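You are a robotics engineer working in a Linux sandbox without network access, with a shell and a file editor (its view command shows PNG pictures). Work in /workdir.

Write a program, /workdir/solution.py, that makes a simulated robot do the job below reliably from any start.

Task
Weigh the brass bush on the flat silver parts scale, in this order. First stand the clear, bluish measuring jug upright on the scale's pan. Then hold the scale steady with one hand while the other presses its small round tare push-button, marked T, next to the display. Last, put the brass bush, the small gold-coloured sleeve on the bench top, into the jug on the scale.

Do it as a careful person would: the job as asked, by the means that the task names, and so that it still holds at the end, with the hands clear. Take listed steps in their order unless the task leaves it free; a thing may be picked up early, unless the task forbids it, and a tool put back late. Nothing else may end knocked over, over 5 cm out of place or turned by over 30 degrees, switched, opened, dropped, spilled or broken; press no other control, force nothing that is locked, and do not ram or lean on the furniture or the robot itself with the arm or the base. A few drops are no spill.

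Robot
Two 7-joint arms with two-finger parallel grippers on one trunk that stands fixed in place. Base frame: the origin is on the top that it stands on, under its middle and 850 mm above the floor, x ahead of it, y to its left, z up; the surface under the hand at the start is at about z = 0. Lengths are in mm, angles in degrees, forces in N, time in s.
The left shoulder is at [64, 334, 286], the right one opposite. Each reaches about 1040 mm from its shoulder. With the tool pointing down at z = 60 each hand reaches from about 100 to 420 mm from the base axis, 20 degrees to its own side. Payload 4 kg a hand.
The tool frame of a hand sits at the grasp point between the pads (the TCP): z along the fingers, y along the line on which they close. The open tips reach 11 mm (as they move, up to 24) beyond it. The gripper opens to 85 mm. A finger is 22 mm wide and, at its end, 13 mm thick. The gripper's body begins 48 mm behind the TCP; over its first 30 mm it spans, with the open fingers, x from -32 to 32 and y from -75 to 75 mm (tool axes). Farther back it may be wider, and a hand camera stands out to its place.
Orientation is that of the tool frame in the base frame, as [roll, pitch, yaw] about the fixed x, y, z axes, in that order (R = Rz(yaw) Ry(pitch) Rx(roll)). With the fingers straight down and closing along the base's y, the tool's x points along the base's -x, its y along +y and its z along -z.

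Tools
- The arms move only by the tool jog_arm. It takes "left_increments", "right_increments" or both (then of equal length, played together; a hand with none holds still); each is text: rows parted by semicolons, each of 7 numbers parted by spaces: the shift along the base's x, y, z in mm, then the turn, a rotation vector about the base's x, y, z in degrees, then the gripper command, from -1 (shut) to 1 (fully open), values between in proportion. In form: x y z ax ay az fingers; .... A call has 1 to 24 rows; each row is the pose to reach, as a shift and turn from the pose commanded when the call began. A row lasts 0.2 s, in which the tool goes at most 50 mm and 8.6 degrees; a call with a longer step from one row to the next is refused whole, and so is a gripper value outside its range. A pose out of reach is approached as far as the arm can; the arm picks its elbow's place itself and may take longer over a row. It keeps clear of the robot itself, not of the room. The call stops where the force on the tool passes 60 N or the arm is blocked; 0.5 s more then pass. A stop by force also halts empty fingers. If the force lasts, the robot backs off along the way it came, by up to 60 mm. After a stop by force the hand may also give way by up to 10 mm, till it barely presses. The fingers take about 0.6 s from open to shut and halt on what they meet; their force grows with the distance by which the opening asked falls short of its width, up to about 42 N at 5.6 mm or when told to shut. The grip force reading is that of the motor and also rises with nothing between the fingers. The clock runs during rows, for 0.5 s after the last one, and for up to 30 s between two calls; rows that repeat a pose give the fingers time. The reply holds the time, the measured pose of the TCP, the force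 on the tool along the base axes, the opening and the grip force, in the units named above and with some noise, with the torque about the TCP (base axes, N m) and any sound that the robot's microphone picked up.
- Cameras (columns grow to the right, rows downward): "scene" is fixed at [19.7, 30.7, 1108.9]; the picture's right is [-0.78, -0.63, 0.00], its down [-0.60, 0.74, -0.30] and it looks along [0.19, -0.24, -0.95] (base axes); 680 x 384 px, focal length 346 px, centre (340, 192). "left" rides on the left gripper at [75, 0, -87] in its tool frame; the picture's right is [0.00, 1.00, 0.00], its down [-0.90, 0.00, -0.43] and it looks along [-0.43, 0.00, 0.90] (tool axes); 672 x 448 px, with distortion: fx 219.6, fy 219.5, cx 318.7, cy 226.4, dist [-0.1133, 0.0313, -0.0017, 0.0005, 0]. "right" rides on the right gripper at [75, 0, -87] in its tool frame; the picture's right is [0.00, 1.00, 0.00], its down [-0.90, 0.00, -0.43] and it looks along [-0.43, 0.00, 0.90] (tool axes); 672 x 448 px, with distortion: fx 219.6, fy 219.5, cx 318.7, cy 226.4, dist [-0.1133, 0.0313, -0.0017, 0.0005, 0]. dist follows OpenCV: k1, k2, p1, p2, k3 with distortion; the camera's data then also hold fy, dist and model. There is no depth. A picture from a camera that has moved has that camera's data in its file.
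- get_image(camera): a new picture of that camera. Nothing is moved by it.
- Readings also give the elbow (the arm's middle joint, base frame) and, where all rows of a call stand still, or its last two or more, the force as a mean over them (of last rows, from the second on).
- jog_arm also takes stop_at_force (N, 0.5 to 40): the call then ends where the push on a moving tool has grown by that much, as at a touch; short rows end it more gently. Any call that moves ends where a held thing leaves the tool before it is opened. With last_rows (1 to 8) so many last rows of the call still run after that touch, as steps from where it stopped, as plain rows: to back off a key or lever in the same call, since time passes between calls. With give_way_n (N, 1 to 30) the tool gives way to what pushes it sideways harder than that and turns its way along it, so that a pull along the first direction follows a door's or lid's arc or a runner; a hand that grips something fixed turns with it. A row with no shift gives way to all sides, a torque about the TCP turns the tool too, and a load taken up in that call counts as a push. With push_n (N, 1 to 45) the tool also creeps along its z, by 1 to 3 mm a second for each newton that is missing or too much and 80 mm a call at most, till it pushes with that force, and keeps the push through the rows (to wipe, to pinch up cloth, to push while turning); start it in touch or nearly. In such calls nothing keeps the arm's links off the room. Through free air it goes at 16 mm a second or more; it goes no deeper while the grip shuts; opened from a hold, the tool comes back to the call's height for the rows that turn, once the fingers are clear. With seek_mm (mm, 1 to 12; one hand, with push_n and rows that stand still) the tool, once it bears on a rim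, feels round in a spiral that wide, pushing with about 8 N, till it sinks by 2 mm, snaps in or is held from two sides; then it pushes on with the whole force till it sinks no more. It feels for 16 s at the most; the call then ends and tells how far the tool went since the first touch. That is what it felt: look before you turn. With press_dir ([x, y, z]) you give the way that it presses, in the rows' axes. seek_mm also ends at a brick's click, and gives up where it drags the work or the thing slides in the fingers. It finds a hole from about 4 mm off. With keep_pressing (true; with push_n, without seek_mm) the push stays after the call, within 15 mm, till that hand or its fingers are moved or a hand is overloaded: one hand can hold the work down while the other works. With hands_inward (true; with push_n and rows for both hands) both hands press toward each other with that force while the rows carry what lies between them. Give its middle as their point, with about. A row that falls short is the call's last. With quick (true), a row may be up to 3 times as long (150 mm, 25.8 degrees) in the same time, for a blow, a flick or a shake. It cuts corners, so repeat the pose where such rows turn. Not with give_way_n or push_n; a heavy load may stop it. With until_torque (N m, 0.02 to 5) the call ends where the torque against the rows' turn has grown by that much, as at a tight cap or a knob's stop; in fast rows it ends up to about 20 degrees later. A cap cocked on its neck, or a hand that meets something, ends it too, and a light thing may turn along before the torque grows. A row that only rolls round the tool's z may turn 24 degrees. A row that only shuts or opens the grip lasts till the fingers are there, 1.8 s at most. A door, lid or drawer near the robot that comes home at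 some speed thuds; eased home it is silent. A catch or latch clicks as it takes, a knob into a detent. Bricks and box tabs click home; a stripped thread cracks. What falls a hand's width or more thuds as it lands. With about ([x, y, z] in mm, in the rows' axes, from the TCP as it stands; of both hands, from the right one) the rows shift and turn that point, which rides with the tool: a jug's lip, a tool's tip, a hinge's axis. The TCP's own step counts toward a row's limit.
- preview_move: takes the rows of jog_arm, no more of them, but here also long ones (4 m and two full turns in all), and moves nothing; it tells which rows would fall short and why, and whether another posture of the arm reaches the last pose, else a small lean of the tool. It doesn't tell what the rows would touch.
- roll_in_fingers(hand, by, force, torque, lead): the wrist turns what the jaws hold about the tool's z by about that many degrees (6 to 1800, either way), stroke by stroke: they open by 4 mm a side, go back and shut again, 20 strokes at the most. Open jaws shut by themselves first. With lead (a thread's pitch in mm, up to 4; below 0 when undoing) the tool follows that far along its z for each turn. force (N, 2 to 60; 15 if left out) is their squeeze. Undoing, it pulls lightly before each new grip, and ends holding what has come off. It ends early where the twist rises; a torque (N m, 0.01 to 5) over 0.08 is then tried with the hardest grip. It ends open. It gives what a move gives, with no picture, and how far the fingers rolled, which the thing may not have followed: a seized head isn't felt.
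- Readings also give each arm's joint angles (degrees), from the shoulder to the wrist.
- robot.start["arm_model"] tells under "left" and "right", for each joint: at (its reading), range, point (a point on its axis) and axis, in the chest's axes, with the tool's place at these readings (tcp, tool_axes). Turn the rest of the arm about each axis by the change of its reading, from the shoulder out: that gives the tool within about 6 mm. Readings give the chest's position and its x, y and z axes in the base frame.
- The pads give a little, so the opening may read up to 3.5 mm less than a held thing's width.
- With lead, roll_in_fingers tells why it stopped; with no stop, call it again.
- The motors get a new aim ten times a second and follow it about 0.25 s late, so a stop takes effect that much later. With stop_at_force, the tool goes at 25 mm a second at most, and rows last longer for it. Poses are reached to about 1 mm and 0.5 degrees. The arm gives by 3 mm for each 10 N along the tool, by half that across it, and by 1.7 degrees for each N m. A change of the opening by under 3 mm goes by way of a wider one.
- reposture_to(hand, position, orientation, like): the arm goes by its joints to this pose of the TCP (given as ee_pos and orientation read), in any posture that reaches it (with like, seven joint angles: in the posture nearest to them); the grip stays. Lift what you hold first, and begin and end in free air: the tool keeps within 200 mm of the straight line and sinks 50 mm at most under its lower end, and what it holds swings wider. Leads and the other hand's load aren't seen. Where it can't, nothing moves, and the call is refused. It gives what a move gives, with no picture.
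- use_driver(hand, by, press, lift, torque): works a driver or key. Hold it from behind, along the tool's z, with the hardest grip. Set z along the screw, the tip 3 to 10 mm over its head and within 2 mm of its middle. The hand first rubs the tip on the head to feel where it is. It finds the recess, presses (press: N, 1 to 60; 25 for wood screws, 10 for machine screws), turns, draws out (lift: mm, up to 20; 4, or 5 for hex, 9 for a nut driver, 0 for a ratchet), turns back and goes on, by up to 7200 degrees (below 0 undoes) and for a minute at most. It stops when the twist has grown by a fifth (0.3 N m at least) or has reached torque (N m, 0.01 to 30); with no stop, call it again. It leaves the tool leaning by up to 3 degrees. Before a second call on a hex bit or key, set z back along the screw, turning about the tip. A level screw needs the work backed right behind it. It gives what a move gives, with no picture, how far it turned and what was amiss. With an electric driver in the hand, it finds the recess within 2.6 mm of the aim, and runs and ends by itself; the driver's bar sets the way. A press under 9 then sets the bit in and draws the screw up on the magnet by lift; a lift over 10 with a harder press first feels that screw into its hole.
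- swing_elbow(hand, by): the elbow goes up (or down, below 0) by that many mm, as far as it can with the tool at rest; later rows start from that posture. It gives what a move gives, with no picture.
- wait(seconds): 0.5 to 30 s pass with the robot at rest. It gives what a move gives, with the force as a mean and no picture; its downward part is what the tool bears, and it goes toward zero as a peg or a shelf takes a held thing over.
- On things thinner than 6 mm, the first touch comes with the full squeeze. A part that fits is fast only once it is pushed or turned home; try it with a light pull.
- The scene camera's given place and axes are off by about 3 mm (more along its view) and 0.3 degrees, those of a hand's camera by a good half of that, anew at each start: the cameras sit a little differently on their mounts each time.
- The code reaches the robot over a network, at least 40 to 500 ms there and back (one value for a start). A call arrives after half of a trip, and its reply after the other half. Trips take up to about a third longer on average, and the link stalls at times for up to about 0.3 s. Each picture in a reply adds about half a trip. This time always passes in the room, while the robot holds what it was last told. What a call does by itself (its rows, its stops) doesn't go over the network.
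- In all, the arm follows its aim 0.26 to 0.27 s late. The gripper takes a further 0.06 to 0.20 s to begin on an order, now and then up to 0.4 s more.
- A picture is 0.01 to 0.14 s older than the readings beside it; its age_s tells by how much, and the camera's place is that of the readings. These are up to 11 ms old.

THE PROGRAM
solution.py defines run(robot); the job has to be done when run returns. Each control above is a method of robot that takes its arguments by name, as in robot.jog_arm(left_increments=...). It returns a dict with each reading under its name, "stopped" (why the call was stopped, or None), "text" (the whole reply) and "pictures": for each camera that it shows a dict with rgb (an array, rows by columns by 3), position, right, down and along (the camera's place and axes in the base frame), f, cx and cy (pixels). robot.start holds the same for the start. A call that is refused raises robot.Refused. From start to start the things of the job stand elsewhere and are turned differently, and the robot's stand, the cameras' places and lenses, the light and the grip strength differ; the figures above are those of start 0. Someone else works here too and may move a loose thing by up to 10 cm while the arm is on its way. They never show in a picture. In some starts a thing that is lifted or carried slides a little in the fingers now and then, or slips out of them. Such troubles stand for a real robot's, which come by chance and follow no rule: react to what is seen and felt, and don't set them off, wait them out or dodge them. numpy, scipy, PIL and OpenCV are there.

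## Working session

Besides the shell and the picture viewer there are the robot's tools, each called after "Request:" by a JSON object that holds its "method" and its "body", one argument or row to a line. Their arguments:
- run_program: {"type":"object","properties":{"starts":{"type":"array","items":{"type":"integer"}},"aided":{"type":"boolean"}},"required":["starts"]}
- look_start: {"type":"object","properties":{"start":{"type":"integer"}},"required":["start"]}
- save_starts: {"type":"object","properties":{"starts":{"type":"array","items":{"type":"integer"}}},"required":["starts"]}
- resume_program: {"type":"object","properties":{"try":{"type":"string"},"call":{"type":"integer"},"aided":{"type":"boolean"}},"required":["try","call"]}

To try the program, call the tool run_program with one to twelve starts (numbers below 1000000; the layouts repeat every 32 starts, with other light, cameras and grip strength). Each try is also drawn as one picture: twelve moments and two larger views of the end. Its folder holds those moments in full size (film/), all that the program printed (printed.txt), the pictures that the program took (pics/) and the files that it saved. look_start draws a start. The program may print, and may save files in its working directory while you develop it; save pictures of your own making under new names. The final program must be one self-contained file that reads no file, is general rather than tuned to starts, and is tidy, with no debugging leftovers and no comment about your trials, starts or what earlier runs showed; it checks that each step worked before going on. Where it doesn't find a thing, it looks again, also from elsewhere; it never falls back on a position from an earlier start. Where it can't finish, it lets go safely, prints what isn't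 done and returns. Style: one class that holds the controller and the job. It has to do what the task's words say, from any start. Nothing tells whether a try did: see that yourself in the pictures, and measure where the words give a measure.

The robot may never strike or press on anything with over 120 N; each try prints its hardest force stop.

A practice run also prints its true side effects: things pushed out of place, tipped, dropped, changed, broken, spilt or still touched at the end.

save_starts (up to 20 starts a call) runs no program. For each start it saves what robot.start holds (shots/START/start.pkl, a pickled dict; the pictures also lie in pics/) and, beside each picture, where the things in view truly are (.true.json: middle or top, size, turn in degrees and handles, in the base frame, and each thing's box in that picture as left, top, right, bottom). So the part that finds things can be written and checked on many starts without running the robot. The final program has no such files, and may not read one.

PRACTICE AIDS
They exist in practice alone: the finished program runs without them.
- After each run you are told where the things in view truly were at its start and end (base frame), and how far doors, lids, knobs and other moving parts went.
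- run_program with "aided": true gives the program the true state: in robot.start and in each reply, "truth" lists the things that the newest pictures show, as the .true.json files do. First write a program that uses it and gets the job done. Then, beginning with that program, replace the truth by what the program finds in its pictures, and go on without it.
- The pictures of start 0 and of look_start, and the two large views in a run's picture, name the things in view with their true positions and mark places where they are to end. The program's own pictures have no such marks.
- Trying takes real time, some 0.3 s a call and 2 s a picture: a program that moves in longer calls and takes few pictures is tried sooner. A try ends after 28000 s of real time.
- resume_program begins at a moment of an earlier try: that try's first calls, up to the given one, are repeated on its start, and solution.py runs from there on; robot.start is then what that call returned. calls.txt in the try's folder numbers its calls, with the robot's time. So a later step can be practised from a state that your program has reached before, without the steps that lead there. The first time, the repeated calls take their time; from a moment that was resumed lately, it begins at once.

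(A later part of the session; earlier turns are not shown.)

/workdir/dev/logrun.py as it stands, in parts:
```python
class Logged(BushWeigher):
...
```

Request:
{"method": "run_program", "body": {
  "starts": [2048,2049,2050,2051,2052,2053,2054,2055,2056,2057,2058]
}}

```text
start 2048: the program ran to its end; ended at 188 s after 94 calls; force stops 0; side effects: none; picture: runs/036_start2048/film.png
truly, at the start (base frame, mm): measuring jug middle [323.0, -461.0, 73.0], turned -11.0 degrees; parts scale pan top [213.0, -67.0, 18.0], turned -101.0 degrees; parts scale middle [195.0, -63.0, 9.0], turned -101.0 degrees; parts scale tare button middle [100.0, -100.0, 19.0], slid to -0.0 (shut 0.0, open 2.0); brass bush middle [131.0, 180.0, 16.0], turned 55.0 degrees; jug top [309.0, -458.0, 4.0], turned -11.0 degrees; spray degreaser trigger middle [657.0, -36.0, 225.0], turned to -0.0 degrees (shut 0.0, open 20.0); rubber stamp middle [530.0, -50.0, 39.0], turned -90.0 degrees; spray degreaser middle [670.0, -70.0, 135.0], turned -70.0 degrees; steel parts dish middle [460.0, -270.0, 21.0], turned -90.0 degrees; ten millimetre gauge block middle [540.0, 61.0, 5.0], turned -83.0 degrees; wing nut middle [634.0, -218.0, 24.0], turned -157.0 degrees; nut middle [615.0, -242.0, 18.0], turned -121.0 degrees; twenty millimetre gauge block middle [540.0, 109.0, 5.0], turned -87.0 degrees; nut middle [666.0, -218.0, 18.0], turned -84.0 degrees; bolt middle [648.0, -248.0, 23.0], turned 90.0 degrees
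truly, at the end (base frame, mm): measuring jug middle [223.0, -77.0, 91.0], turned -40.0 degrees; parts scale pan top [213.0, -67.0, 18.0], turned -101.0 degrees; parts scale middle [195.0, -63.0, 9.0], turned -101.0 degrees; parts scale tare button middle [100.0, -100.0, 19.0], slid to -0.0 (shut 0.0, open 2.0); brass bush middle [209.0, -67.0, 38.0], turned 92.0 degrees; jug top [212.0, -68.0, 22.0], turned -40.0 degrees; orange blank middle [330.0, 410.0, 69.0], turned 30.0 degrees; orange blank middle [330.0, 670.0, 69.0], turned 70.0 degrees; green plug gauge middle [520.0, 390.0, 64.0], turned -90.0 degrees; lid middle [670.0, -620.0, 210.0], turned -90.0 degrees; washer middle [510.0, -468.0, 1.0], turned -90.0 degrees; orange blank middle [522.0, 682.0, 73.0], turned -10.0 degrees; washer middle [510.0, -400.0, 1.0], turned -90.0 degrees; washer middle [521.0, -434.0, 1.0], turned -90.0 degrees; red plug gauge middle [540.0, 290.0, 64.0], turned -90.0 degrees; steel parts dish middle [460.0, -270.0, 21.0], turned -90.0 degrees
truly, parts that move: parts scale tare button slides from 0 (shut) to 2 (open) mm: -0 at the start, -0 to 1.7 on the way, -0 at the end; spray degreaser trigger turns from 0 (shut) to 20 (open) degrees: -0 at the start, -0 to -0 on the way, -0 at the end
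Setback: the jug is not where it was seen before.
Done.

start 2049: the program ran to its end; ended at 647 s after 308 calls; force stops 0; side effects: jug tipped; picture: runs/036_start2049/film.png
truly, at the start (base frame, mm): measuring jug middle [254.0, -61.0, 73.0], turned 111.0 degrees; parts scale pan top [220.0, -611.0, 18.0], turned 103.0 degrees; parts scale middle [237.0, -607.0, 9.0], turned 103.0 degrees; parts scale tare button middle [309.0, -534.0, 19.0], slid to -0.0 (shut 0.0, open 2.0); brass bush middle [51.0, -711.0, 16.0], turned 96.0 degrees; jug top [259.0, -75.0, 4.0], turned 111.0 degrees
truly, at the end (base frame, mm): measuring jug middle [144.0, -59.0, 48.0], turned 79.0 degrees; parts scale pan top [220.0, -611.0, 18.0], turned 103.0 degrees; parts scale middle [237.0, -607.0, 9.0], turned 103.0 degrees; parts scale tare button middle [309.0, -534.0, 19.0], slid to -0.0 (shut 0.0, open 2.0); brass bush middle [51.0, -711.0, 16.0], turned 96.0 degrees
truly, parts that move: parts scale tare button slides from 0 (shut) to 2 (open) mm: -0 at the start, -0 to -0 on the way, -0 at the end; right bench drawer slides from 0 (shut) to 380 (open) mm: 0 at the start, 0 to 0 on the way, 0 at the end
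Setback: the jug slipped out of the right hand.
Setback: the jug cannot be found.
Setback: the fingers missed the jug.
Setback: the fingers missed the jug.
Setback: the jug is not in sight.
Setback: the jug is not in sight.
Setback: the jug is not in sight.
Setback: the jug is not in sight.
Setback: the jug is not in sight.
Setback: the jug is not in sight.
Setback: the jug is not in sight.
Setback: the jug is not in sight.
Setback: the fingers missed the jug.
Setback: the fingers missed the jug.
Setback: the jug is not where it was seen before.
Setback: the fingers missed the jug.
Setback: the jug is not in sight.
Not done: standing the jug on the scale, taring the scale, putting the bush into the jug.

start 2050: the program ran to its end; ended at 179 s after 95 calls; force stops 0; side effects: none; picture: runs/036_start2050/film.png
truly, at the start (base frame, mm): measuring jug middle [203.0, -180.0, 73.0], turned 150.0 degrees; parts scale pan top [263.0, -551.0, 18.0], turned 133.0 degrees; parts scale middle [276.0, -539.0, 9.0], turned 133.0 degrees; parts scale tare button middle [301.0, -440.0, 19.0], slid to -0.0 (shut 0.0, open 2.0); brass bush middle [45.0, -637.0, 16.0], turned -132.0 degrees; jug top [216.0, -187.0, 4.0], turned 150.0 degrees
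truly, at the end (base frame, mm): measuring jug middle [250.0, -549.0, 91.0], turned 165.0 degrees; parts scale pan top [263.0, -551.0, 18.0], turned 133.0 degrees; parts scale middle [276.0, -539.0, 9.0], turned 133.0 degrees; parts scale tare button middle [301.0, -440.0, 19.0], slid to -0.0 (shut 0.0, open 2.0); brass bush middle [268.0, -550.0, 38.0], turned -6.0 degrees; jug top [264.0, -553.0, 22.0], turned 165.0 degrees
truly, parts that move: parts scale tare button slides from 0 (shut) to 2 (open) mm: -0 at the start, -0 to 1.5 on the way, -0 at the end; right bench drawer slides from 0 (shut) to 380 (open) mm: 0 at the start, 0 to 0 on the way, 0 at the end; left bench drawer slides from 0 (shut) to 380 (open) mm: 0 at the start, 0 to 0 on the way, 0 at the end
Setback: the jug is not where it was seen before.
Done.

start 2051: the program ran to its end; ended at 162 s after 92 calls; force stops 0; side effects: none; picture: runs/036_start2051/film.png
truly, at the start (base frame, mm): measuring jug middle [132.0, 94.0, 73.0], turned -92.0 degrees; parts scale pan top [171.0, -119.0, 18.0], turned 93.0 degrees; parts scale middle [189.0, -118.0, 9.0], turned 93.0 degrees; parts scale tare button middle [272.0, -59.0, 19.0], slid to -0.0 (shut 0.0, open 2.0); brass bush middle [243.0, -268.0, 16.0], turned -43.0 degrees; jug top [133.0, 109.0, 4.0], turned -92.0 degrees
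truly, at the end (base frame, mm): measuring jug middle [155.0, -132.0, 91.0], turned -145.0 degrees; parts scale pan top [171.0, -119.0, 18.0], turned 93.0 degrees; parts scale middle [189.0, -118.0, 9.0], turned 93.0 degrees; parts scale tare button middle [272.0, -59.0, 19.0], slid to -0.0 (shut 0.0, open 2.0); brass bush middle [170.0, -120.0, 38.0], turned -80.0 degrees; jug top [167.0, -123.0, 22.0], turned -145.0 degrees
truly, parts that move: parts scale tare button slides from 0 (shut) to 2 (open) mm: -0 at the start, -0 to 1.7 on the way, -0 at the end; right bench drawer slides from 0 (shut) to 380 (open) mm: 0 at the start, 0 to 0 on the way, 0 at the end
Setback: the jug is not where it was seen before.
Done.

start 2052: the program ran to its end; ended at 156 s after 83 calls; force stops 0; side effects: none; picture: runs/036_start2052/film.png
truly, at the start (base frame, mm): measuring jug middle [271.0, 232.0, 73.0], turned 27.0 degrees; parts scale pan top [188.0, -105.0, 18.0], turned 124.0 degrees; parts scale middle [203.0, -95.0, 9.0], turned 124.0 degrees; parts scale tare button middle [243.0, -1.0, 19.0], slid to -0.0 (shut 0.0, open 2.0); brass bush middle [177.0, -293.0, 16.0], turned 134.0 degrees; jug top [258.0, 225.0, 4.0], turned 27.0 degrees
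truly, at the end (base frame, mm): measuring jug middle [184.0, -117.0, 91.0], turned -88.0 degrees; parts scale pan top [188.0, -105.0, 18.0], turned 125.0 degrees; parts scale middle [203.0, -95.0, 9.0], turned 125.0 degrees; parts scale tare button middle [243.0, -1.0, 19.0], slid to -0.0 (shut 0.0, open 2.0); brass bush middle [192.0, -96.0, 38.0], turned -178.0 degrees; jug top [184.0, -102.0, 22.0], turned -88.0 degrees
truly, parts that move: parts scale tare button slides from 0 (shut) to 2 (open) mm: -0 at the start, -0 to 1.7 on the way, -0 at the end
Done.

start 2053: the program ran to its end; ended at 179 s after 88 calls; force stops 0; side effects: none; picture: runs/036_start2053/film.png
truly, at the start (base frame, mm): measuring jug middle [177.0, -61.0, 73.0], turned 26.0 degrees; parts scale pan top [267.0, 135.0, 18.0], turned -90.0 degrees; parts scale middle [249.0, 135.0, 9.0], turned -90.0 degrees; parts scale tare button middle [163.0, 80.0, 19.0], slid to -0.0 (shut 0.0, open 2.0); brass bush middle [404.0, 177.0, 16.0], turned -88.0 degrees; jug top [164.0, -67.0, 4.0], turned 26.0 degrees; spray degreaser trigger middle [657.0, 114.0, 225.0], turned to -0.0 degrees (shut 0.0, open 20.0); inspection card middle [430.0, 300.0, 1.0], turned -90.0 degrees; twenty millimetre gauge block middle [540.0, 259.0, 5.0], turned -87.0 degrees; thirty millimetre gauge block middle [540.0, 307.0, 5.0], turned -91.0 degrees; ten millimetre gauge block middle [540.0, 211.0, 5.0], turned -83.0 degrees; red plug gauge middle [540.0, 440.0, 64.0], turned -90.0 degrees; rubber stamp middle [530.0, 100.0, 39.0], turned -90.0 degrees; fifty millimetre gauge block middle [540.0, 355.0, 5.0], turned -95.0 degrees; orange blank middle [330.0, 560.0, 69.0], turned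 30.0 degrees
truly, at the end (base frame, mm): measuring jug middle [289.0, 138.0, 91.0], turned 4.0 degrees; parts scale pan top [267.0, 135.0, 18.0], turned -90.0 degrees; parts scale middle [249.0, 135.0, 9.0], turned -90.0 degrees; parts scale tare button middle [163.0, 80.0, 19.0], slid to -0.0 (shut 0.0, open 2.0); brass bush middle [271.0, 141.0, 38.0], turned -62.0 degrees; jug top [274.0, 137.0, 22.0], turned 4.0 degrees; orange blank middle [330.0, 560.0, 69.0], turned 30.0 degrees; microfibre cloth middle [342.0, -542.0, 3.0]; green plug gauge middle [520.0, 540.0, 64.0], turned -90.0 degrees; red plug gauge middle [540.0, 440.0, 64.0], turned -90.0 degrees; sponge middle [535.0, -480.0, 16.0]; inspection card middle [430.0, 300.0, 1.0], turned -90.0 degrees; aluminium slug middle [550.0, -600.0, 30.0], turned -90.0 degrees; water bottle middle [670.0, -470.0, 107.0], turned -90.0 degrees
truly, parts that move: parts scale tare button slides from 0 (shut) to 2 (open) mm: -0 at the start, -0 to 1.7 on the way, -0 at the end; spray degreaser trigger turns from 0 (shut) to 20 (open) degrees: -0 at the start, -0 to -0 on the way, -0 at the end
Done.

start 2054: the program ran to its end; ended at 200 s after 104 calls; force stops 0; side effects: none; picture: runs/036_start2054/film.png
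truly, at the start (base frame, mm): measuring jug middle [179.0, 86.0, 73.0], turned -132.0 degrees; parts scale pan top [262.0, 347.0, 18.0], turned -83.0 degrees; parts scale middle [244.0, 345.0, 9.0], turned -83.0 degrees; parts scale tare button middle [165.0, 280.0, 19.0], slid to -0.0 (shut 0.0, open 2.0); brass bush middle [75.0, 593.0, 16.0], turned -1.0 degrees; jug top [189.0, 97.0, 4.0], turned -132.0 degrees; steel parts dish middle [460.0, 130.0, 21.0], turned -90.0 degrees; washer middle [510.0, 0.0, 1.0], turned -90.0 degrees; washer middle [521.0, -34.0, 1.0], turned -90.0 degrees; washer middle [510.0, -68.0, 1.0], turned -90.0 degrees; lid middle [670.0, -220.0, 210.0], turned -90.0 degrees; spray degreaser trigger middle [658.0, 364.0, 225.0], turned to -0.0 degrees (shut 0.0, open 20.0); washer middle [622.0, 127.0, 15.0], turned 128.0 degrees; sponge middle [535.0, -230.0, 16.0]; nut middle [615.0, 158.0, 18.0], turned -121.0 degrees; nut middle [650.0, 113.0, 18.0], turned 139.0 degrees
truly, at the end (base frame, mm): measuring jug middle [270.0, 356.0, 91.0], turned 41.0 degrees; parts scale pan top [262.0, 347.0, 18.0], turned -83.0 degrees; parts scale middle [244.0, 345.0, 9.0], turned -83.0 degrees; parts scale tare button middle [165.0, 280.0, 19.0], slid to -0.0 (shut 0.0, open 2.0); brass bush middle [244.0, 355.0, 38.0], turned -166.0 degrees; jug top [259.0, 346.0, 22.0], turned 41.0 degrees; inspection card middle [430.0, 550.0, 1.0], turned -90.0 degrees; rubber stamp middle [530.0, 350.0, 39.0], turned -90.0 degrees; microfibre cloth middle [342.0, -292.0, 3.0]; aluminium slug middle [550.0, -350.0, 30.0], turned -90.0 degrees; twenty millimetre gauge block middle [540.0, 509.0, 5.0], turned -87.0 degrees; aluminium slug middle [586.0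, -405.0, 30.0], turned -90.0 degrees; lid middle [670.0, -220.0, 210.0], turned -90.0 degrees; thirty millimetre gauge block middle [540.0, 557.0, 5.0], turned -91.0 degrees
truly, parts that move: parts scale tare button slides from 0 (shut) to 2 (open) mm: -0 at the start, -0 to 1.5 on the way, -0 at the end; spray degreaser trigger turns from 0 (shut) to 20 (open) degrees: -0 at the start, -0 to -0 on the way, -0 at the end
Setback: the jug slipped out of the right hand.
Done.

start 2055: the program ran to its end; ended at 228 s after 103 calls; force stops 0; side effects: none; picture: runs/036_start2055/film.png
truly, at the start (base frame, mm): measuring jug middle [257.0, -280.0, 73.0], turned -37.0 degrees; parts scale pan top [216.0, -69.0, 18.0], turned -95.0 degrees; parts scale middle [198.0, -68.0, 9.0], turned -95.0 degrees; parts scale tare button middle [108.0, -116.0, 19.0], slid to -0.0 (shut 0.0, open 2.0); brass bush middle [84.0, 159.0, 16.0], turned -102.0 degrees; jug top [245.0, -271.0, 4.0], turned -37.0 degrees; spray degreaser trigger middle [657.0, 14.0, 225.0], turned to -0.0 degrees (shut 0.0, open 20.0); lid middle [670.0, -570.0, 210.0], turned -90.0 degrees; spray degreaser middle [670.0, -20.0, 135.0], turned -70.0 degrees; microfibre cloth middle [342.0, -642.0, 3.0]; rubber stamp middle [530.0, 0.0, 39.0], turned -90.0 degrees; sponge middle [535.0, -580.0, 16.0]; washer middle [510.0, -418.0, 1.0], turned -90.0 degrees; water bottle middle [670.0, -570.0, 107.0], turned -90.0 degrees; washer middle [521.0, -384.0, 1.0], turned -90.0 degrees; steel parts dish middle [460.0, -220.0, 21.0], turned -90.0 degrees
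truly, at the end (base frame, mm): measuring jug middle [230.0, -72.0, 91.0], turned -5.0 degrees; parts scale pan top [216.0, -69.0, 18.0], turned -95.0 degrees; parts scale middle [198.0, -68.0, 9.0], turned -95.0 degrees; parts scale tare button middle [108.0, -116.0, 19.0], slid to -0.0 (shut 0.0, open 2.0); brass bush middle [213.0, -71.0, 38.0], turned 170.0 degrees; jug top [215.0, -70.0, 22.0], turned -5.0 degrees; orange blank middle [330.0, 460.0, 69.0], turned 30.0 degrees; green plug gauge middle [520.0, 440.0, 64.0], turned -90.0 degrees; orange blank middle [330.0, 720.0, 69.0], turned 70.0 degrees; red plug gauge middle [540.0, 340.0, 64.0], turned -90.0 degrees; washer middle [510.0, -418.0, 1.0], turned -90.0 degrees; microfibre cloth middle [342.0, -642.0, 3.0]; washer middle [521.0, -384.0, 1.0], turned -90.0 degrees; sponge middle [535.0, -580.0, 16.0]; washer middle [510.0, -350.0, 1.0], turned -90.0 degrees
truly, parts that move: parts scale tare button slides from 0 (shut) to 2 (open) mm: -0 at the start, -0 to 1.6 on the way, -0 at the end; spray degreaser trigger turns from 0 (shut) to 20 (open) degrees: -0 at the start, -0 to -0 on the way, -0 at the end
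Setback: the bush slipped out of the right hand.
Done.

start 2056: the program ran to its end; ended at 225 s after 108 calls; force stops 0; side effects: none; picture: runs/036_start2056/film.png
truly, at the start (base frame, mm): measuring jug middle [195.0, -590.0, 73.0], turned 35.0 degrees; parts scale pan top [137.0, -155.0, 18.0], turned -92.0 degrees; parts scale middle [119.0, -154.0, 9.0], turned -92.0 degrees; parts scale tare button middle [31.0, -206.0, 19.0], slid to -0.0 (shut 0.0, open 2.0); brass bush middle [291.0, -29.0, 16.0], turned 78.0 degrees; jug top [183.0, -598.0, 4.0], turned 35.0 degrees; red plug gauge middle [490.0, 140.0, 64.0], turned -90.0 degrees; thirty millimetre gauge block middle [490.0, 7.0, 5.0], turned -91.0 degrees; twenty millimetre gauge block middle [490.0, -41.0, 5.0], turned -87.0 degrees; fifty millimetre gauge block middle [490.0, 55.0, 5.0], turned -95.0 degrees; ten millimetre gauge block middle [490.0, -89.0, 5.0], turned -83.0 degrees; inspection card middle [380.0, 0.0, 1.0], turned -90.0 degrees; spray degreaser middle [620.0, -220.0, 135.0], turned -70.0 degrees; steel setting ring middle [600.0, -20.0, 11.0], turned -90.0 degrees; rubber stamp middle [480.0, -200.0, 39.0], turned -90.0 degrees; grey blank middle [620.0, 220.0, 69.0], turned -90.0 degrees
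truly, at the end (base frame, mm): measuring jug middle [132.0, -144.0, 91.0], turned 91.0 degrees; parts scale pan top [137.0, -155.0, 18.0], turned -92.0 degrees; parts scale middle [119.0, -154.0, 9.0], turned -92.0 degrees; parts scale tare button middle [31.0, -206.0, 19.0], slid to -0.0 (shut 0.0, open 2.0); brass bush middle [134.0, -163.0, 38.0], turned 86.0 degrees; jug top [132.0, -159.0, 22.0], turned 91.0 degrees; orange blank middle [280.0, 520.0, 69.0], turned 70.0 degrees; orange blank middle [472.0, 532.0, 73.0], turned -10.0 degrees; orange blank middle [280.0, 260.0, 69.0], turned 30.0 degrees; steel parts dish middle [410.0, -420.0, 21.0], turned -90.0 degrees; spray degreaser trigger middle [607.0, -186.0, 225.0], turned to -0.0 degrees (shut 0.0, open 20.0); orange blank middle [600.0, 535.0, 73.0], turned -90.0 degrees; orange blank middle [605.0, 405.0, 73.0], turned -50.0 degrees; washer middle [460.0, -550.0, 1.0], turned -90.0 degrees; washer middle [471.0, -584.0, 1.0], turned -90.0 degrees; grey parts tray middle [540.0, 470.0, 18.0], turned -89.0 degrees
truly, parts that move: parts scale tare button slides from 0 (shut) to 2 (open) mm: -0 at the start, -0 to 1.6 on the way, -0 at the end; spray degreaser trigger turns from 0 (shut) to 20 (open) degrees: -0 at the start, -0 to -0 on the way, -0 at the end
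Setback: the jug is not where it was seen before.
Done.

start 2057: the program ran to its end; ended at 174 s after 95 calls; force stops 0; side effects: none; picture: runs/036_start2057/film.png
truly, at the start (base frame, mm): measuring jug middle [234.0, -311.0, 73.0], turned 8.0 degrees; parts scale pan top [221.0, -91.0, 18.0], turned -107.0 degrees; parts scale middle [204.0, -86.0, 9.0], turned -107.0 degrees; parts scale tare button middle [106.0, -113.0, 19.0], slid to -0.0 (shut 0.0, open 2.0); brass bush middle [134.0, 267.0, 16.0], turned -122.0 degrees; jug top [220.0, -313.0, 4.0], turned 8.0 degrees; spray degreaser trigger middle [657.0, -136.0, 225.0], turned to -0.0 degrees (shut 0.0, open 20.0); steel parts dish middle [460.0, -370.0, 21.0], turned -90.0 degrees
truly, at the end (base frame, mm): measuring jug middle [232.0, -87.0, 91.0], turned 8.0 degrees; parts scale pan top [221.0, -91.0, 18.0], turned -107.0 degrees; parts scale middle [204.0, -86.0, 9.0], turned -107.0 degrees; parts scale tare button middle [106.0, -113.0, 19.0], slid to -0.0 (shut 0.0, open 2.0); brass bush middle [216.0, -101.0, 38.0], turned -164.0 degrees; jug top [218.0, -89.0, 22.0], turned 8.0 degrees; orange blank middle [330.0, 570.0, 69.0], turned 70.0 degrees; orange blank middle [330.0, 310.0, 69.0], turned 30.0 degrees; orange blank middle [522.0, 582.0, 73.0], turned -10.0 degrees; steel parts dish middle [460.0, -370.0, 21.0], turned -90.0 degrees; washer middle [510.0, -500.0, 1.0], turned -90.0 degrees; green plug gauge middle [520.0, 290.0, 64.0], turned -90.0 degrees; washer middle [521.0, -534.0, 1.0], turned -90.0 degrees; washer middle [510.0, -568.0, 1.0], turned -90.0 degrees; orange blank middle [655.0, 455.0, 73.0], turned -50.0 degrees
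truly, parts that move: parts scale tare button slides from 0 (shut) to 2 (open) mm: -0 at the start, -0 to 1.6 on the way, -0 at the end; spray degreaser trigger turns from 0 (shut) to 20 (open) degrees: -0 at the start, -0 to -0 on the way, -0 at the end; left bench drawer slides from 0 (shut) to 380 (open) mm: 0 at the start, 0 to 0 on the way, 0 at the end
Done.

start 2058: the program ran to its end; ended at 198 s after 87 calls; force stops 0; side effects: none; picture: runs/036_start2058/film.png
truly, at the start (base frame, mm): measuring jug middle [244.0, -67.0, 73.0], turned -134.0 degrees; parts scale pan top [267.0, 135.0, 18.0], turned -90.0 degrees; parts scale middle [249.0, 135.0, 9.0], turned -90.0 degrees; parts scale tare button middle [163.0, 80.0, 19.0], slid to -0.0 (shut 0.0, open 2.0); brass bush middle [102.0, 239.0, 16.0], turned -175.0 degrees; jug top [254.0, -56.0, 4.0], turned -134.0 degrees; orange blank middle [330.0, 560.0, 69.0], turned 30.0 degrees; spray degreaser trigger middle [657.0, 114.0, 225.0], turned to -0.0 degrees (shut 0.0, open 20.0); green plug gauge middle [520.0, 540.0, 64.0], turned -90.0 degrees; red plug gauge middle [540.0, 440.0, 64.0], turned -90.0 degrees; grey blank middle [670.0, 520.0, 69.0], turned -90.0 degrees; fifty millimetre gauge block middle [540.0, 355.0, 5.0], turned -95.0 degrees; steel parts dish middle [460.0, -120.0, 21.0], turned -90.0 degrees; inspection card middle [430.0, 300.0, 1.0], turned -90.0 degrees; rubber stamp middle [530.0, 100.0, 39.0], turned -90.0 degrees; thirty millimetre gauge block middle [540.0, 307.0, 5.0], turned -91.0 degrees
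truly, at the end (base frame, mm): measuring jug middle [272.0, 118.0, 91.0], turned -58.0 degrees; parts scale pan top [267.0, 135.0, 18.0], turned -90.0 degrees; parts scale middle [249.0, 135.0, 9.0], turned -90.0 degrees; parts scale tare button middle [163.0, 80.0, 19.0], slid to -0.0 (shut 0.0, open 2.0); brass bush middle [249.0, 125.0, 38.0], turned 133.0 degrees; jug top [265.0, 131.0, 22.0], turned -58.0 degrees; orange blank middle [330.0, 560.0, 69.0], turned 30.0 degrees; lid middle [670.0, -470.0, 210.0], turned -90.0 degrees; microfibre cloth middle [342.0, -542.0, 3.0]; green plug gauge middle [520.0, 540.0, 64.0], turned -90.0 degrees; red plug gauge middle [540.0, 440.0, 64.0], turned -90.0 degrees; sponge middle [535.0, -480.0, 16.0]; inspection card middle [430.0, 300.0, 1.0], turned -90.0 degrees; aluminium slug middle [550.0, -600.0, 30.0], turned -90.0 degrees; water bottle middle [670.0, -470.0, 107.0], turned -90.0 degrees
truly, parts that move: parts scale tare button slides from 0 (shut) to 2 (open) mm: -0 at the start, -0 to 1.6 on the way, -0 at the end; spray degreaser trigger turns from 0 (shut) to 20 (open) degrees: -0 at the start, -0 to -0 on the way, -0 at the end; left bench drawer slides from 0 (shut) to 380 (open) mm: 0 at the start, 0 to 0 on the way, 0 at the end
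Done.
```

View /workdir/runs/036_start2049/film.png

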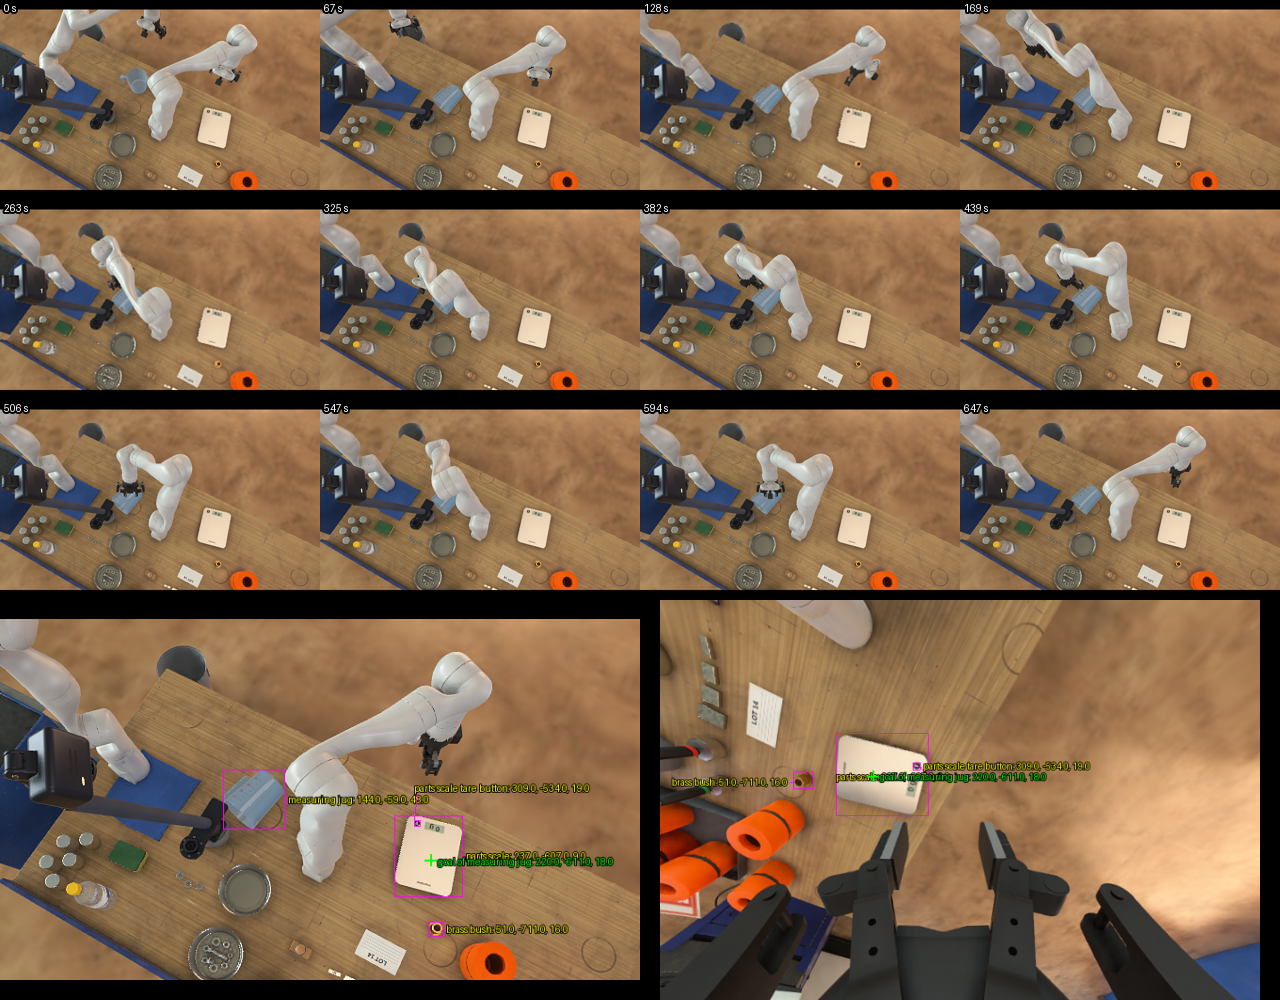

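```bash
cd /workdir && ls runs/036_start2049 runs/036_start2049/pics | head -80; head -50 runs/036_start2049/calls.txt | cut -c1-260; ls dev
```

```text
runs/036_start2049:
calls.txt
film
film.png
pics
printed.txt
solution.py

runs/036_start2049/pics:
000_left.json
000_left.png
000_right.json
000_right.png
000_scene.json
000_scene.png
001_scene.json
001_scene.png
002_left.json
002_left.png
003_right.json
003_right.png
012_right.json
012_right.png
014_right.json
014_right.png
017_right.json
017_right.png
023_scene.json
023_scene.png
024_left.json
024_left.png
025_right.json
025_right.png
029_right.json
029_right.png
030_scene.json
030_scene.png
033_right.json
033_right.png
034_scene.json
034_scene.png
039_left.json
039_left.png
040_scene.json
040_scene.png
044_right.json
044_right.png
045_scene.json
045_scene.png
050_left.json
050_left.png
051_scene.json
051_scene.png
055_right.json
055_right.png
056_scene.json
056_scene.png
060_left.json
060_left.png
061_scene.json
061_scene.png
066_right.json
066_right.png
067_scene.json
067_scene.png
075_left.json
075_left.png
076_scene.json
076_scene.png
077_scene.json
077_scene.png
078_left.json
078_left.png
079_right.json
079_right.png
086_right.json
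086_right.png
087_scene.json
087_scene.png
090_right.json
1 0.3 s get_image
2 1.0 s get_image
3 1.8 s get_image
4 8.3 s jog_arm
5 11.3 s reposture_to
6 14.0 s reposture_to
7 17.6 s reposture_to
8 19.8 s reposture_to
9 20.2 s get_image
10 23.2 s jog_arm
11 23.6 s get_image
12 27.7 s jog_arm
13 28.0 s get_image
14 30.8 s jog_arm
15 32.5 s jog_arm
16 36.2 s reposture_to
17 37.6 s jog_arm
18 37.9 s get_image
19 38.6 s get_image
20 39.2 s get_image
21 45.8 s reposture_to
22 48.1 s reposture_to
23 48.5 s get_image
24 49.2 s get_image
25 52.4 s reposture_to
26 53.8 s reposture_to
27 54.1 s get_image
28 54.8 s get_image
29 59.4 s reposture_to
30 62.8 s reposture_to
31 65.6 s reposture_to
32 65.9 s get_image
33 66.6 s get_image
34 71.3 s reposture_to
35 74.7 s reposture_to
36 75.1 s get_image
37 75.8 s get_image
38 79.1 s reposture_to
39 81.5 s reposture_to
40 83.9 s reposture_to
41 84.3 s get_image
42 84.9 s get_image
43 89.2 s reposture_to
44 92.3 s reposture_to
45 92.7 s get_image
46 93.4 s get_image
47 98.0 s reposture_to
48 100.8 s reposture_to
49 101.2 s get_image
50 101.9 s get_image
a.png
b.png
clut.py
data.py
disp.py
disp2.py
e1.log
e1.pkl
e2.log
e2.pkl
ev.py
ev2.py
ev2_bush.pkl
ev2_jug.pkl
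ev2_scale.pkl
ev3.py
ev_bush.pkl
ev_jug.pkl
ev_scale.pkl
exp2.py
exp3.py
exp4.py
exp5.py
exp_base.py
fake.py
fake2.py
final_a.py
final_b.py
frames.pkl
inject.py
inject2.py
job.py
k.py
lib.py
logrun.py
logwrap.py
o1
o2
rep.py
rep2.py
rep3.py
sheet0.png
sheet1.png
sheet2.png
sheet3.png
stub.py
summ.py
t1.py
t10.py
t11.py
t12.py
t13.py
t14.py
t15.py
t2.py
t3.py
t4.py
t5.py
t6.py
t7.py
t8.py
t9.py
```

```bash
cd /workdir && python3 -c "
import cv2,numpy as np
p='runs/036_start2049/pics/'
ims=[cv2.resize(cv2.imread(p+n+'.png'),(672,448)) for n in ['017_right','003_right','023_scene','025_right','029_right','033_right']]
cv2.imwrite('dev/a.png',np.vstack([np.hstack(ims[:2]),np.hstack(ims[2:4]),np.hstack(ims[4:])]))
"; cat build.sh; cat dev/logwrap.py; cat dev/inject2.py; cat dev/summ.py; cat runs/036_start2049/pics/017_right.json runs/036_start2049/pics/025_right.json
```

```text
#!/bin/bash
cd /workdir; touch src/d_vision.py
cat src/a_head.py src/b_kin.py src/c_things.py src/d_vision.py src/e_job.py > dev/job.py
case $1 in
 aided) cat dev/job.py dev/logwrap.py dev/stub.py > solution.py;;
 log) cat dev/job.py dev/logwrap.py dev/logrun.py > solution.py;;
 final) cp dev/job.py solution.py;;
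esac


LOG=open('log.txt','w')
def log(*a): print(*a,file=LOG,flush=True)
_print=print
def print(*a,**k):
    _print(*a,**k)
    if 'file' not in k: _print('##',*a,file=LOG,flush=True)


class LogRobot:
    """Dev only: logs every call, keeps the truth."""
    def __init__(s,robot):
        s.r=robot; s.start=robot.start; s.Refused=robot.Refused; s.T={}; s.n=0; s.shots=[]; s.upd(robot.start,'start'); s.state=robot.start
    def upd(s,r,tag):
        t=r.get('truth'); s.seen=set()
        if t:
            for x in (t['things'] if isinstance(t,dict) else t):
                n=x['name']; s.seen.add(n)
                if n in('measuring jug','parts scale','brass bush') and n in s.T and (np.abs(np.subtract(x['centre'],s.T[n]['centre'])).max()>2 or x['tilt']!=s.T[n]['tilt']): log('      truth',n,x['centre'],x['yaw'],x['tilt'])
                if n in('measuring jug','parts scale','brass bush') and n in s.T and np.abs(np.subtract(x['centre'],s.T[n]['centre']))[:2].max()>12 and x['centre'][2]==s.T[n]['centre'][2] and x['foot_top_z'][0]<20: print(s.n,'MOVED',n,s.T[n]['centre'],x['centre'],x['yaw']-s.T[n]['yaw'])
                s.T[n]=x
    def __getattr__(s,name):
        f=getattr(s.r,name)
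        def call(**kw):
            import time
            s.n+=1; t0=time.process_time()
            try: r=f(**kw)
            except s.Refused as e:
                log(s.n,name,'REFUSED',str(e)[:300],kw); raise
            h=kw.get('hand') or ('left' if 'left_increments' in kw else 'right' if 'right_increments' in kw else None)
            extra={k:v for k,v in r.items() if not k.startswith(('left_','right_','chest','stopped')) and k not in('text','t','truth','pictures','taken') and 'allow a turn' not in k}
            I=lambda v:'['+' '.join('%d'%round(a) for a in v)+']'
            if name=='get_image': log(s.n,'pic',kw['camera'])
            elif h:
                dq=' dq=%d'%np.abs(np.subtract(kw['like'],r[h+'_joint angles'])).max() if 'like' in kw else ''
                log(s.n,'t%.0f'%r['t'],name[:3],h[0],I(r[h+'_ee_pos']),'q',I(r[h+'_joint angles'])+dq,'F',I(r[h+'_contact_force']),'w',r[h+'_gripper_width'],('STOP '+r['stopped'][:90] if 'as much as was asked' not in r['stopped'] else 'touch') if r['stopped'] else '',extra or '')
            else: log(s.n,name,extra or '')
            if name!='get_image' and name!='preview_move': s.state=r
            s.upd(r,name)
            if r.get('heard') and 'click' not in r['heard']: print(s.n,'heard',r['heard'])
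            if name=='get_image':
                s.shots.append(dict(n=s.n,camera=kw['camera'],pic=r['pictures'][kw['camera']],state={k:v for k,v in s.state.items() if k.startswith(('left_','right_'))},truth={k:s.T[k] for k in ('measuring jug','jug','parts scale','brass bush') if k in s.T},seen=sorted(s.seen),tag=getattr(s,'tag',None) if 'tag' in s.__dict__ else None))
            return r
        return call
    def save(s):
        import pickle
        for x in s.shots:
            if 'rgb' in x['pic']: x['pic']=dict(x['pic']); x['pic']['png']=cv2.imencode('.png',x['pic'].pop('rgb'))[1]
        pickle.dump(s.shots,open('shots.pkl','wb'))


class Faulty(Logged):
    """Dev only: once, pretends that the jug has left the pan when the bush is over it."""
    fired=False
    def jug_is_on_pan(s):
        if any(l and l['name']=='bush' for l in s.load.values()) and not s.fired:
            s.fired=True; print('INJECT off pan'); return False
        return super().jug_is_on_pan()
Logged=Faulty
import json,pickle,glob,numpy as np
for s in range(40):
    d=pickle.load(open(f'shots/{s}/start.pkl','rb'))
    T={}
    for c in ['scene','left','right']:
        for t in json.load(open(f'shots/{s}/pics/000_{c}.true.json'))['things']: T.setdefault(t['name'],t)
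    def f(n):
        t=T.get(n)
        if not t: return 'NONE'
        return f"{[int(v) for v in t.get('centre',t.get('top'))]} {[int(v) for v in t.get('size',[])]} y{t.get('yaw')}"
    print(s,'J',f('measuring jug'),'| S',f('parts scale'),'| B',f('brass bush'),'| T',f('parts scale tare button')[:-9], '| L',[int(v) for v in d['left_ee_pos']],'R',[int(v) for v in d['right_ee_pos']])
{"position": [311.0, -160.0, 220.7], "right": [-0.9843, 0.1593, 0.0768], "down": [0.1768, 0.886, 0.4288], "along": [0.0002, 0.4356, -0.9002], "f": 219.6, "cx": 318.7, "cy": 226.4, "fy": 219.5, "dist": [-0.1133, 0.0313, -0.0017, 0.0005, 0], "model": "radial", "age_s": 0.111}{"position": [313.2, -280.4, 293.3], "right": [-0.9954, -0.0632, 0.0722], "down": [-0.0261, 0.9023, 0.4302], "along": [-0.0923, 0.4264, -0.8998], "f": 219.6, "cx": 318.7, "cy": 226.4, "fy": 219.5, "dist": [-0.1133, 0.0313, -0.0017, 0.0005, 0], "model": "radial", "age_s": 0.128}
```

View /workdir/dev/a.png

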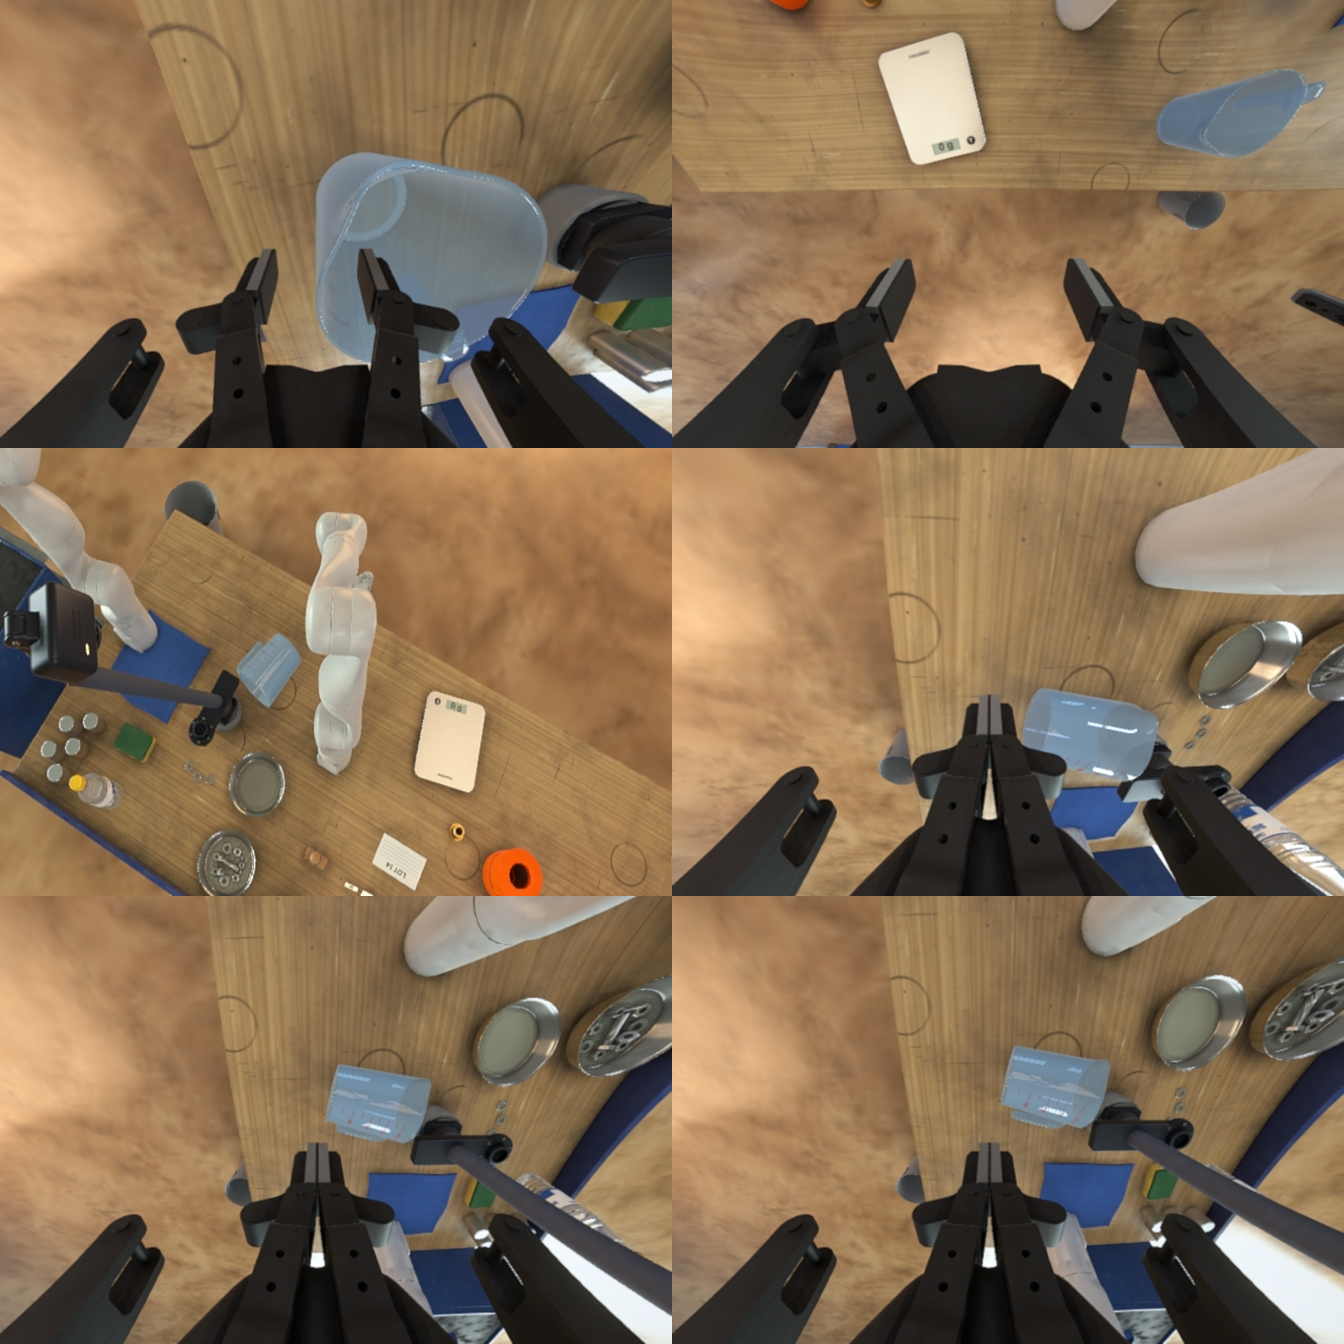

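```bash
cd /workdir && cat dev/logrun.py; echo ------; cat dev/stub.py | head -60; echo ------; cat dev/exp_base.py | head -60; grep -l "jug slipped" runs/*/printed.txt | wc -l; ls -d runs/* | wc -l;  grep -c "jug slipped" runs/*/printed.txt | grep -v ":0"
```

```text
class Logged(BushWeigher):
    def spot(s,names,cameras):
        s.robot.tag='+'.join(names); r=super().spot(names,cameras)
        log('   spot',list(names),list(cameras),r,{n:s.places[n].round().astype(int).tolist() for n in names if n in s.places},'lost',sorted(s.lost)); return r
    def mind_jug(s,hand):
        n=len(s.robot.shots); b=s.places.get('jug')
        try: super().mind_jug(hand)
        finally:
            for x in s.robot.shots[n:]: x['tag']='mind'; x['hand']=hand
            if b is not None: log('   MIND',len(s.robot.shots)-n,'pics, shift %.0f'%apart(b,s.places['jug']),'yaw %.0f'%wrap(b[3]-s.places['jug'][3]))
    def display_is_zero(s):
        s.robot.tag='display0'; return super().display_is_zero()
    def lookouts(s,points):
        for h in super().lookouts(points): print('lookout',h,s.robot.tag); yield h
    def hold_scale(s,hand,pose):
        y=within_thing(s.places['scale'],pose[:3])[1]
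        if y>0: print('rear hold')
        super().hold_scale(hand,pose)

_rd=read_display
def read_display(view,scale):
    r=_rd(view,scale); log('   display',r); return r

def run(robot):
    r=LogRobot(robot); w=Logged(r)
    try:
        w.run(); r.tag='end'
        r.get_image(camera='scene')
    finally:
        r.save(); np.savez_compressed('clutter.npz',empty=w.empty,filled=w.filled)
------


class Aided(BushWeigher):
    def truth_place(s,name):
        T=s.robot.T
        if name=='scale': t=T['parts scale']; return np.array([*t['centre'][:2],0,t['yaw']],float)
        if name=='bush': t=T['brass bush']; return np.array([*t['centre'][:2],t['foot_top_z'][0],0],float)
        t=T['measuring jug']; return np.array([*(np.array(t['centre'])-14.5*heading(t['yaw']))[:2],t['foot_top_z'][0],t['yaw']],float)
    def survey(s):
        s.clutter_distance=np.full(GRID_SHAPE,300.)
        for n in ('scale','jug','bush'):
            try: s.places[n]=s.truth_place(n)
            except KeyError: pass
    def find(s,name,*hands):
        s.robot.tag=name
        for c in (*hands,'scene'): s.robot.get_image(camera=c)
        s.places[name]=s.truth_place(name)
    def snap(s,tag,*cams):
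        s.robot.tag=tag
        for c in cams: s.robot.get_image(camera=c)
    def set_opening(s,hand,opening):
        if opening==0 and s.opening[hand] in (s.PINCH_OPENING,s.BUSH_OPENING): s.snap('pregrip',hand)
        if s.load[hand] is not None and opening>0: s.snap('prerelease',hand)
        super().set_opening(hand,opening)
    def carry(s,hand,*a):
        s.snap('held',hand); return super().carry(hand,*a)
    def park(s,hand):
        n=s.robot.n; super().park(hand)
        if n!=s.robot.n: s.snap('parked',hand)
    def check_display(s,*hands):
        s.robot.tag='display0'
        for c in hands: s.robot.get_image(camera=c)
    def check_bush_in_jug(s,hand):
        s.robot.tag='injug'
        for c in (hand,'scene'): s.robot.get_image(camera=c)

def run(robot):
    r=LogRobot(robot)
    try:
        Aided(r).run(); r.tag='end'
        for c in ('scene','left','right'): r.get_image(camera=c)
    finally: r.save()
------

class X:
    def __init__(s,robot):
        s.robot=robot; s.r=robot.start; s.G={'left':1,'right':1}; s.T={}; s.upd(s.r)
    def upd(s,r):
        t=r.get('truth')
        if t:
            for x in (t['things'] if isinstance(t,dict) else t): s.T[x['name']]=x
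    def pose(s,h): return np.array(s.r[h+'_ee_pos']), Rotation.from_euler('xyz',s.r[h+'_orientation'],degrees=True).as_matrix()
    def rep(s,tag,h,r):
        s.r=r; s.upd(r)
        print(tag,h,'t',r['t'],r[h+'_ee_pos'],'F',r[h+'_contact_force'],'w',r[h+'_gripper_width'],r[h+'_grip_force'],'q',[int(v) for v in r[h+'_joint angles']],'STOP',r['stopped'],[ (k,v) for k,v in r.items() if not k.startswith(('left_','right_','chest')) and k not in('text','t','truth','pictures','stopped') and 'allow a turn' not in k])
    def move(s,h,p=None,R=None,g=None,step=30,d=None,**kw):
        p0,R0=s.pose(h)
        if g is not None: s.G[h]=g
        dp=np.array(d,float) if d is not None else (np.zeros(3) if p is None else np.array(p)-p0)
        rv=np.zeros(3) if R is None else np.degrees(Rotation.from_matrix(R@R0.T).as_rotvec())
        n=min(24,int(max(1,np.ceil(np.linalg.norm(dp)/step),np.ceil(np.linalg.norm(rv)/8))))
        rows=';'.join(' '.join('%.2f'%v for v in [*(dp*k/n),*(rv*k/n),s.G[h]]) for k in range(1,n+1))
        r=s.robot.jog_arm(**{h+'_increments':rows},**kw); s.rep('move',h,r); return r
    def go(s,h,p,R):
        st=np.array([[w,a,b] for w in (-20,0,20) for a in (1,-1) for b in (1,-1)])
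        Q=solve_arm(h,np.array(p,float),R,st); q0=np.array(s.r[h+'_joint angles'])
        c=np.abs(Q-q0).sum(1)+abs(st[:,0])*2+1e4*(joint_room(Q)<4); q=Q[np.nanargmin(c)]
        print('   want',q.round().astype(int).tolist())
        try: s.rep('go',h,s.robot.reposture_to(hand=h,position=list(map(float,p)),orientation=Rotation.from_matrix(R).as_euler('xyz',degrees=True).tolist(),like=q.tolist()))
        except s.robot.Refused as e: print('REFUSED',e)
    def pic(s,c):
        r=s.robot.get_image(camera=c); s.upd(r)
        print('   pic',c,[(n[:9],s.T[n]['centre'],s.T[n].get('tilt',s.T[n].get('now'))) for n in ('measuring jug','parts scale','brass bush','parts scale tare button')])
    def wait(s,h,t=1): s.rep('wait',h,s.robot.wait(seconds=t))
5
142
runs/013_start16/printed.txt:2
runs/034_start1047/printed.txt:1
runs/035_start1072/printed.txt:1
runs/036_start2049/printed.txt:1
runs/036_start2054/printed.txt:1
```

```bash
cd /workdir && cat > dev/short.py <<'EOF'

Logged.ROUNDS=1
EOF
./build.sh log && cat dev/short.py >> solution.py
```

```text
(no output)
```

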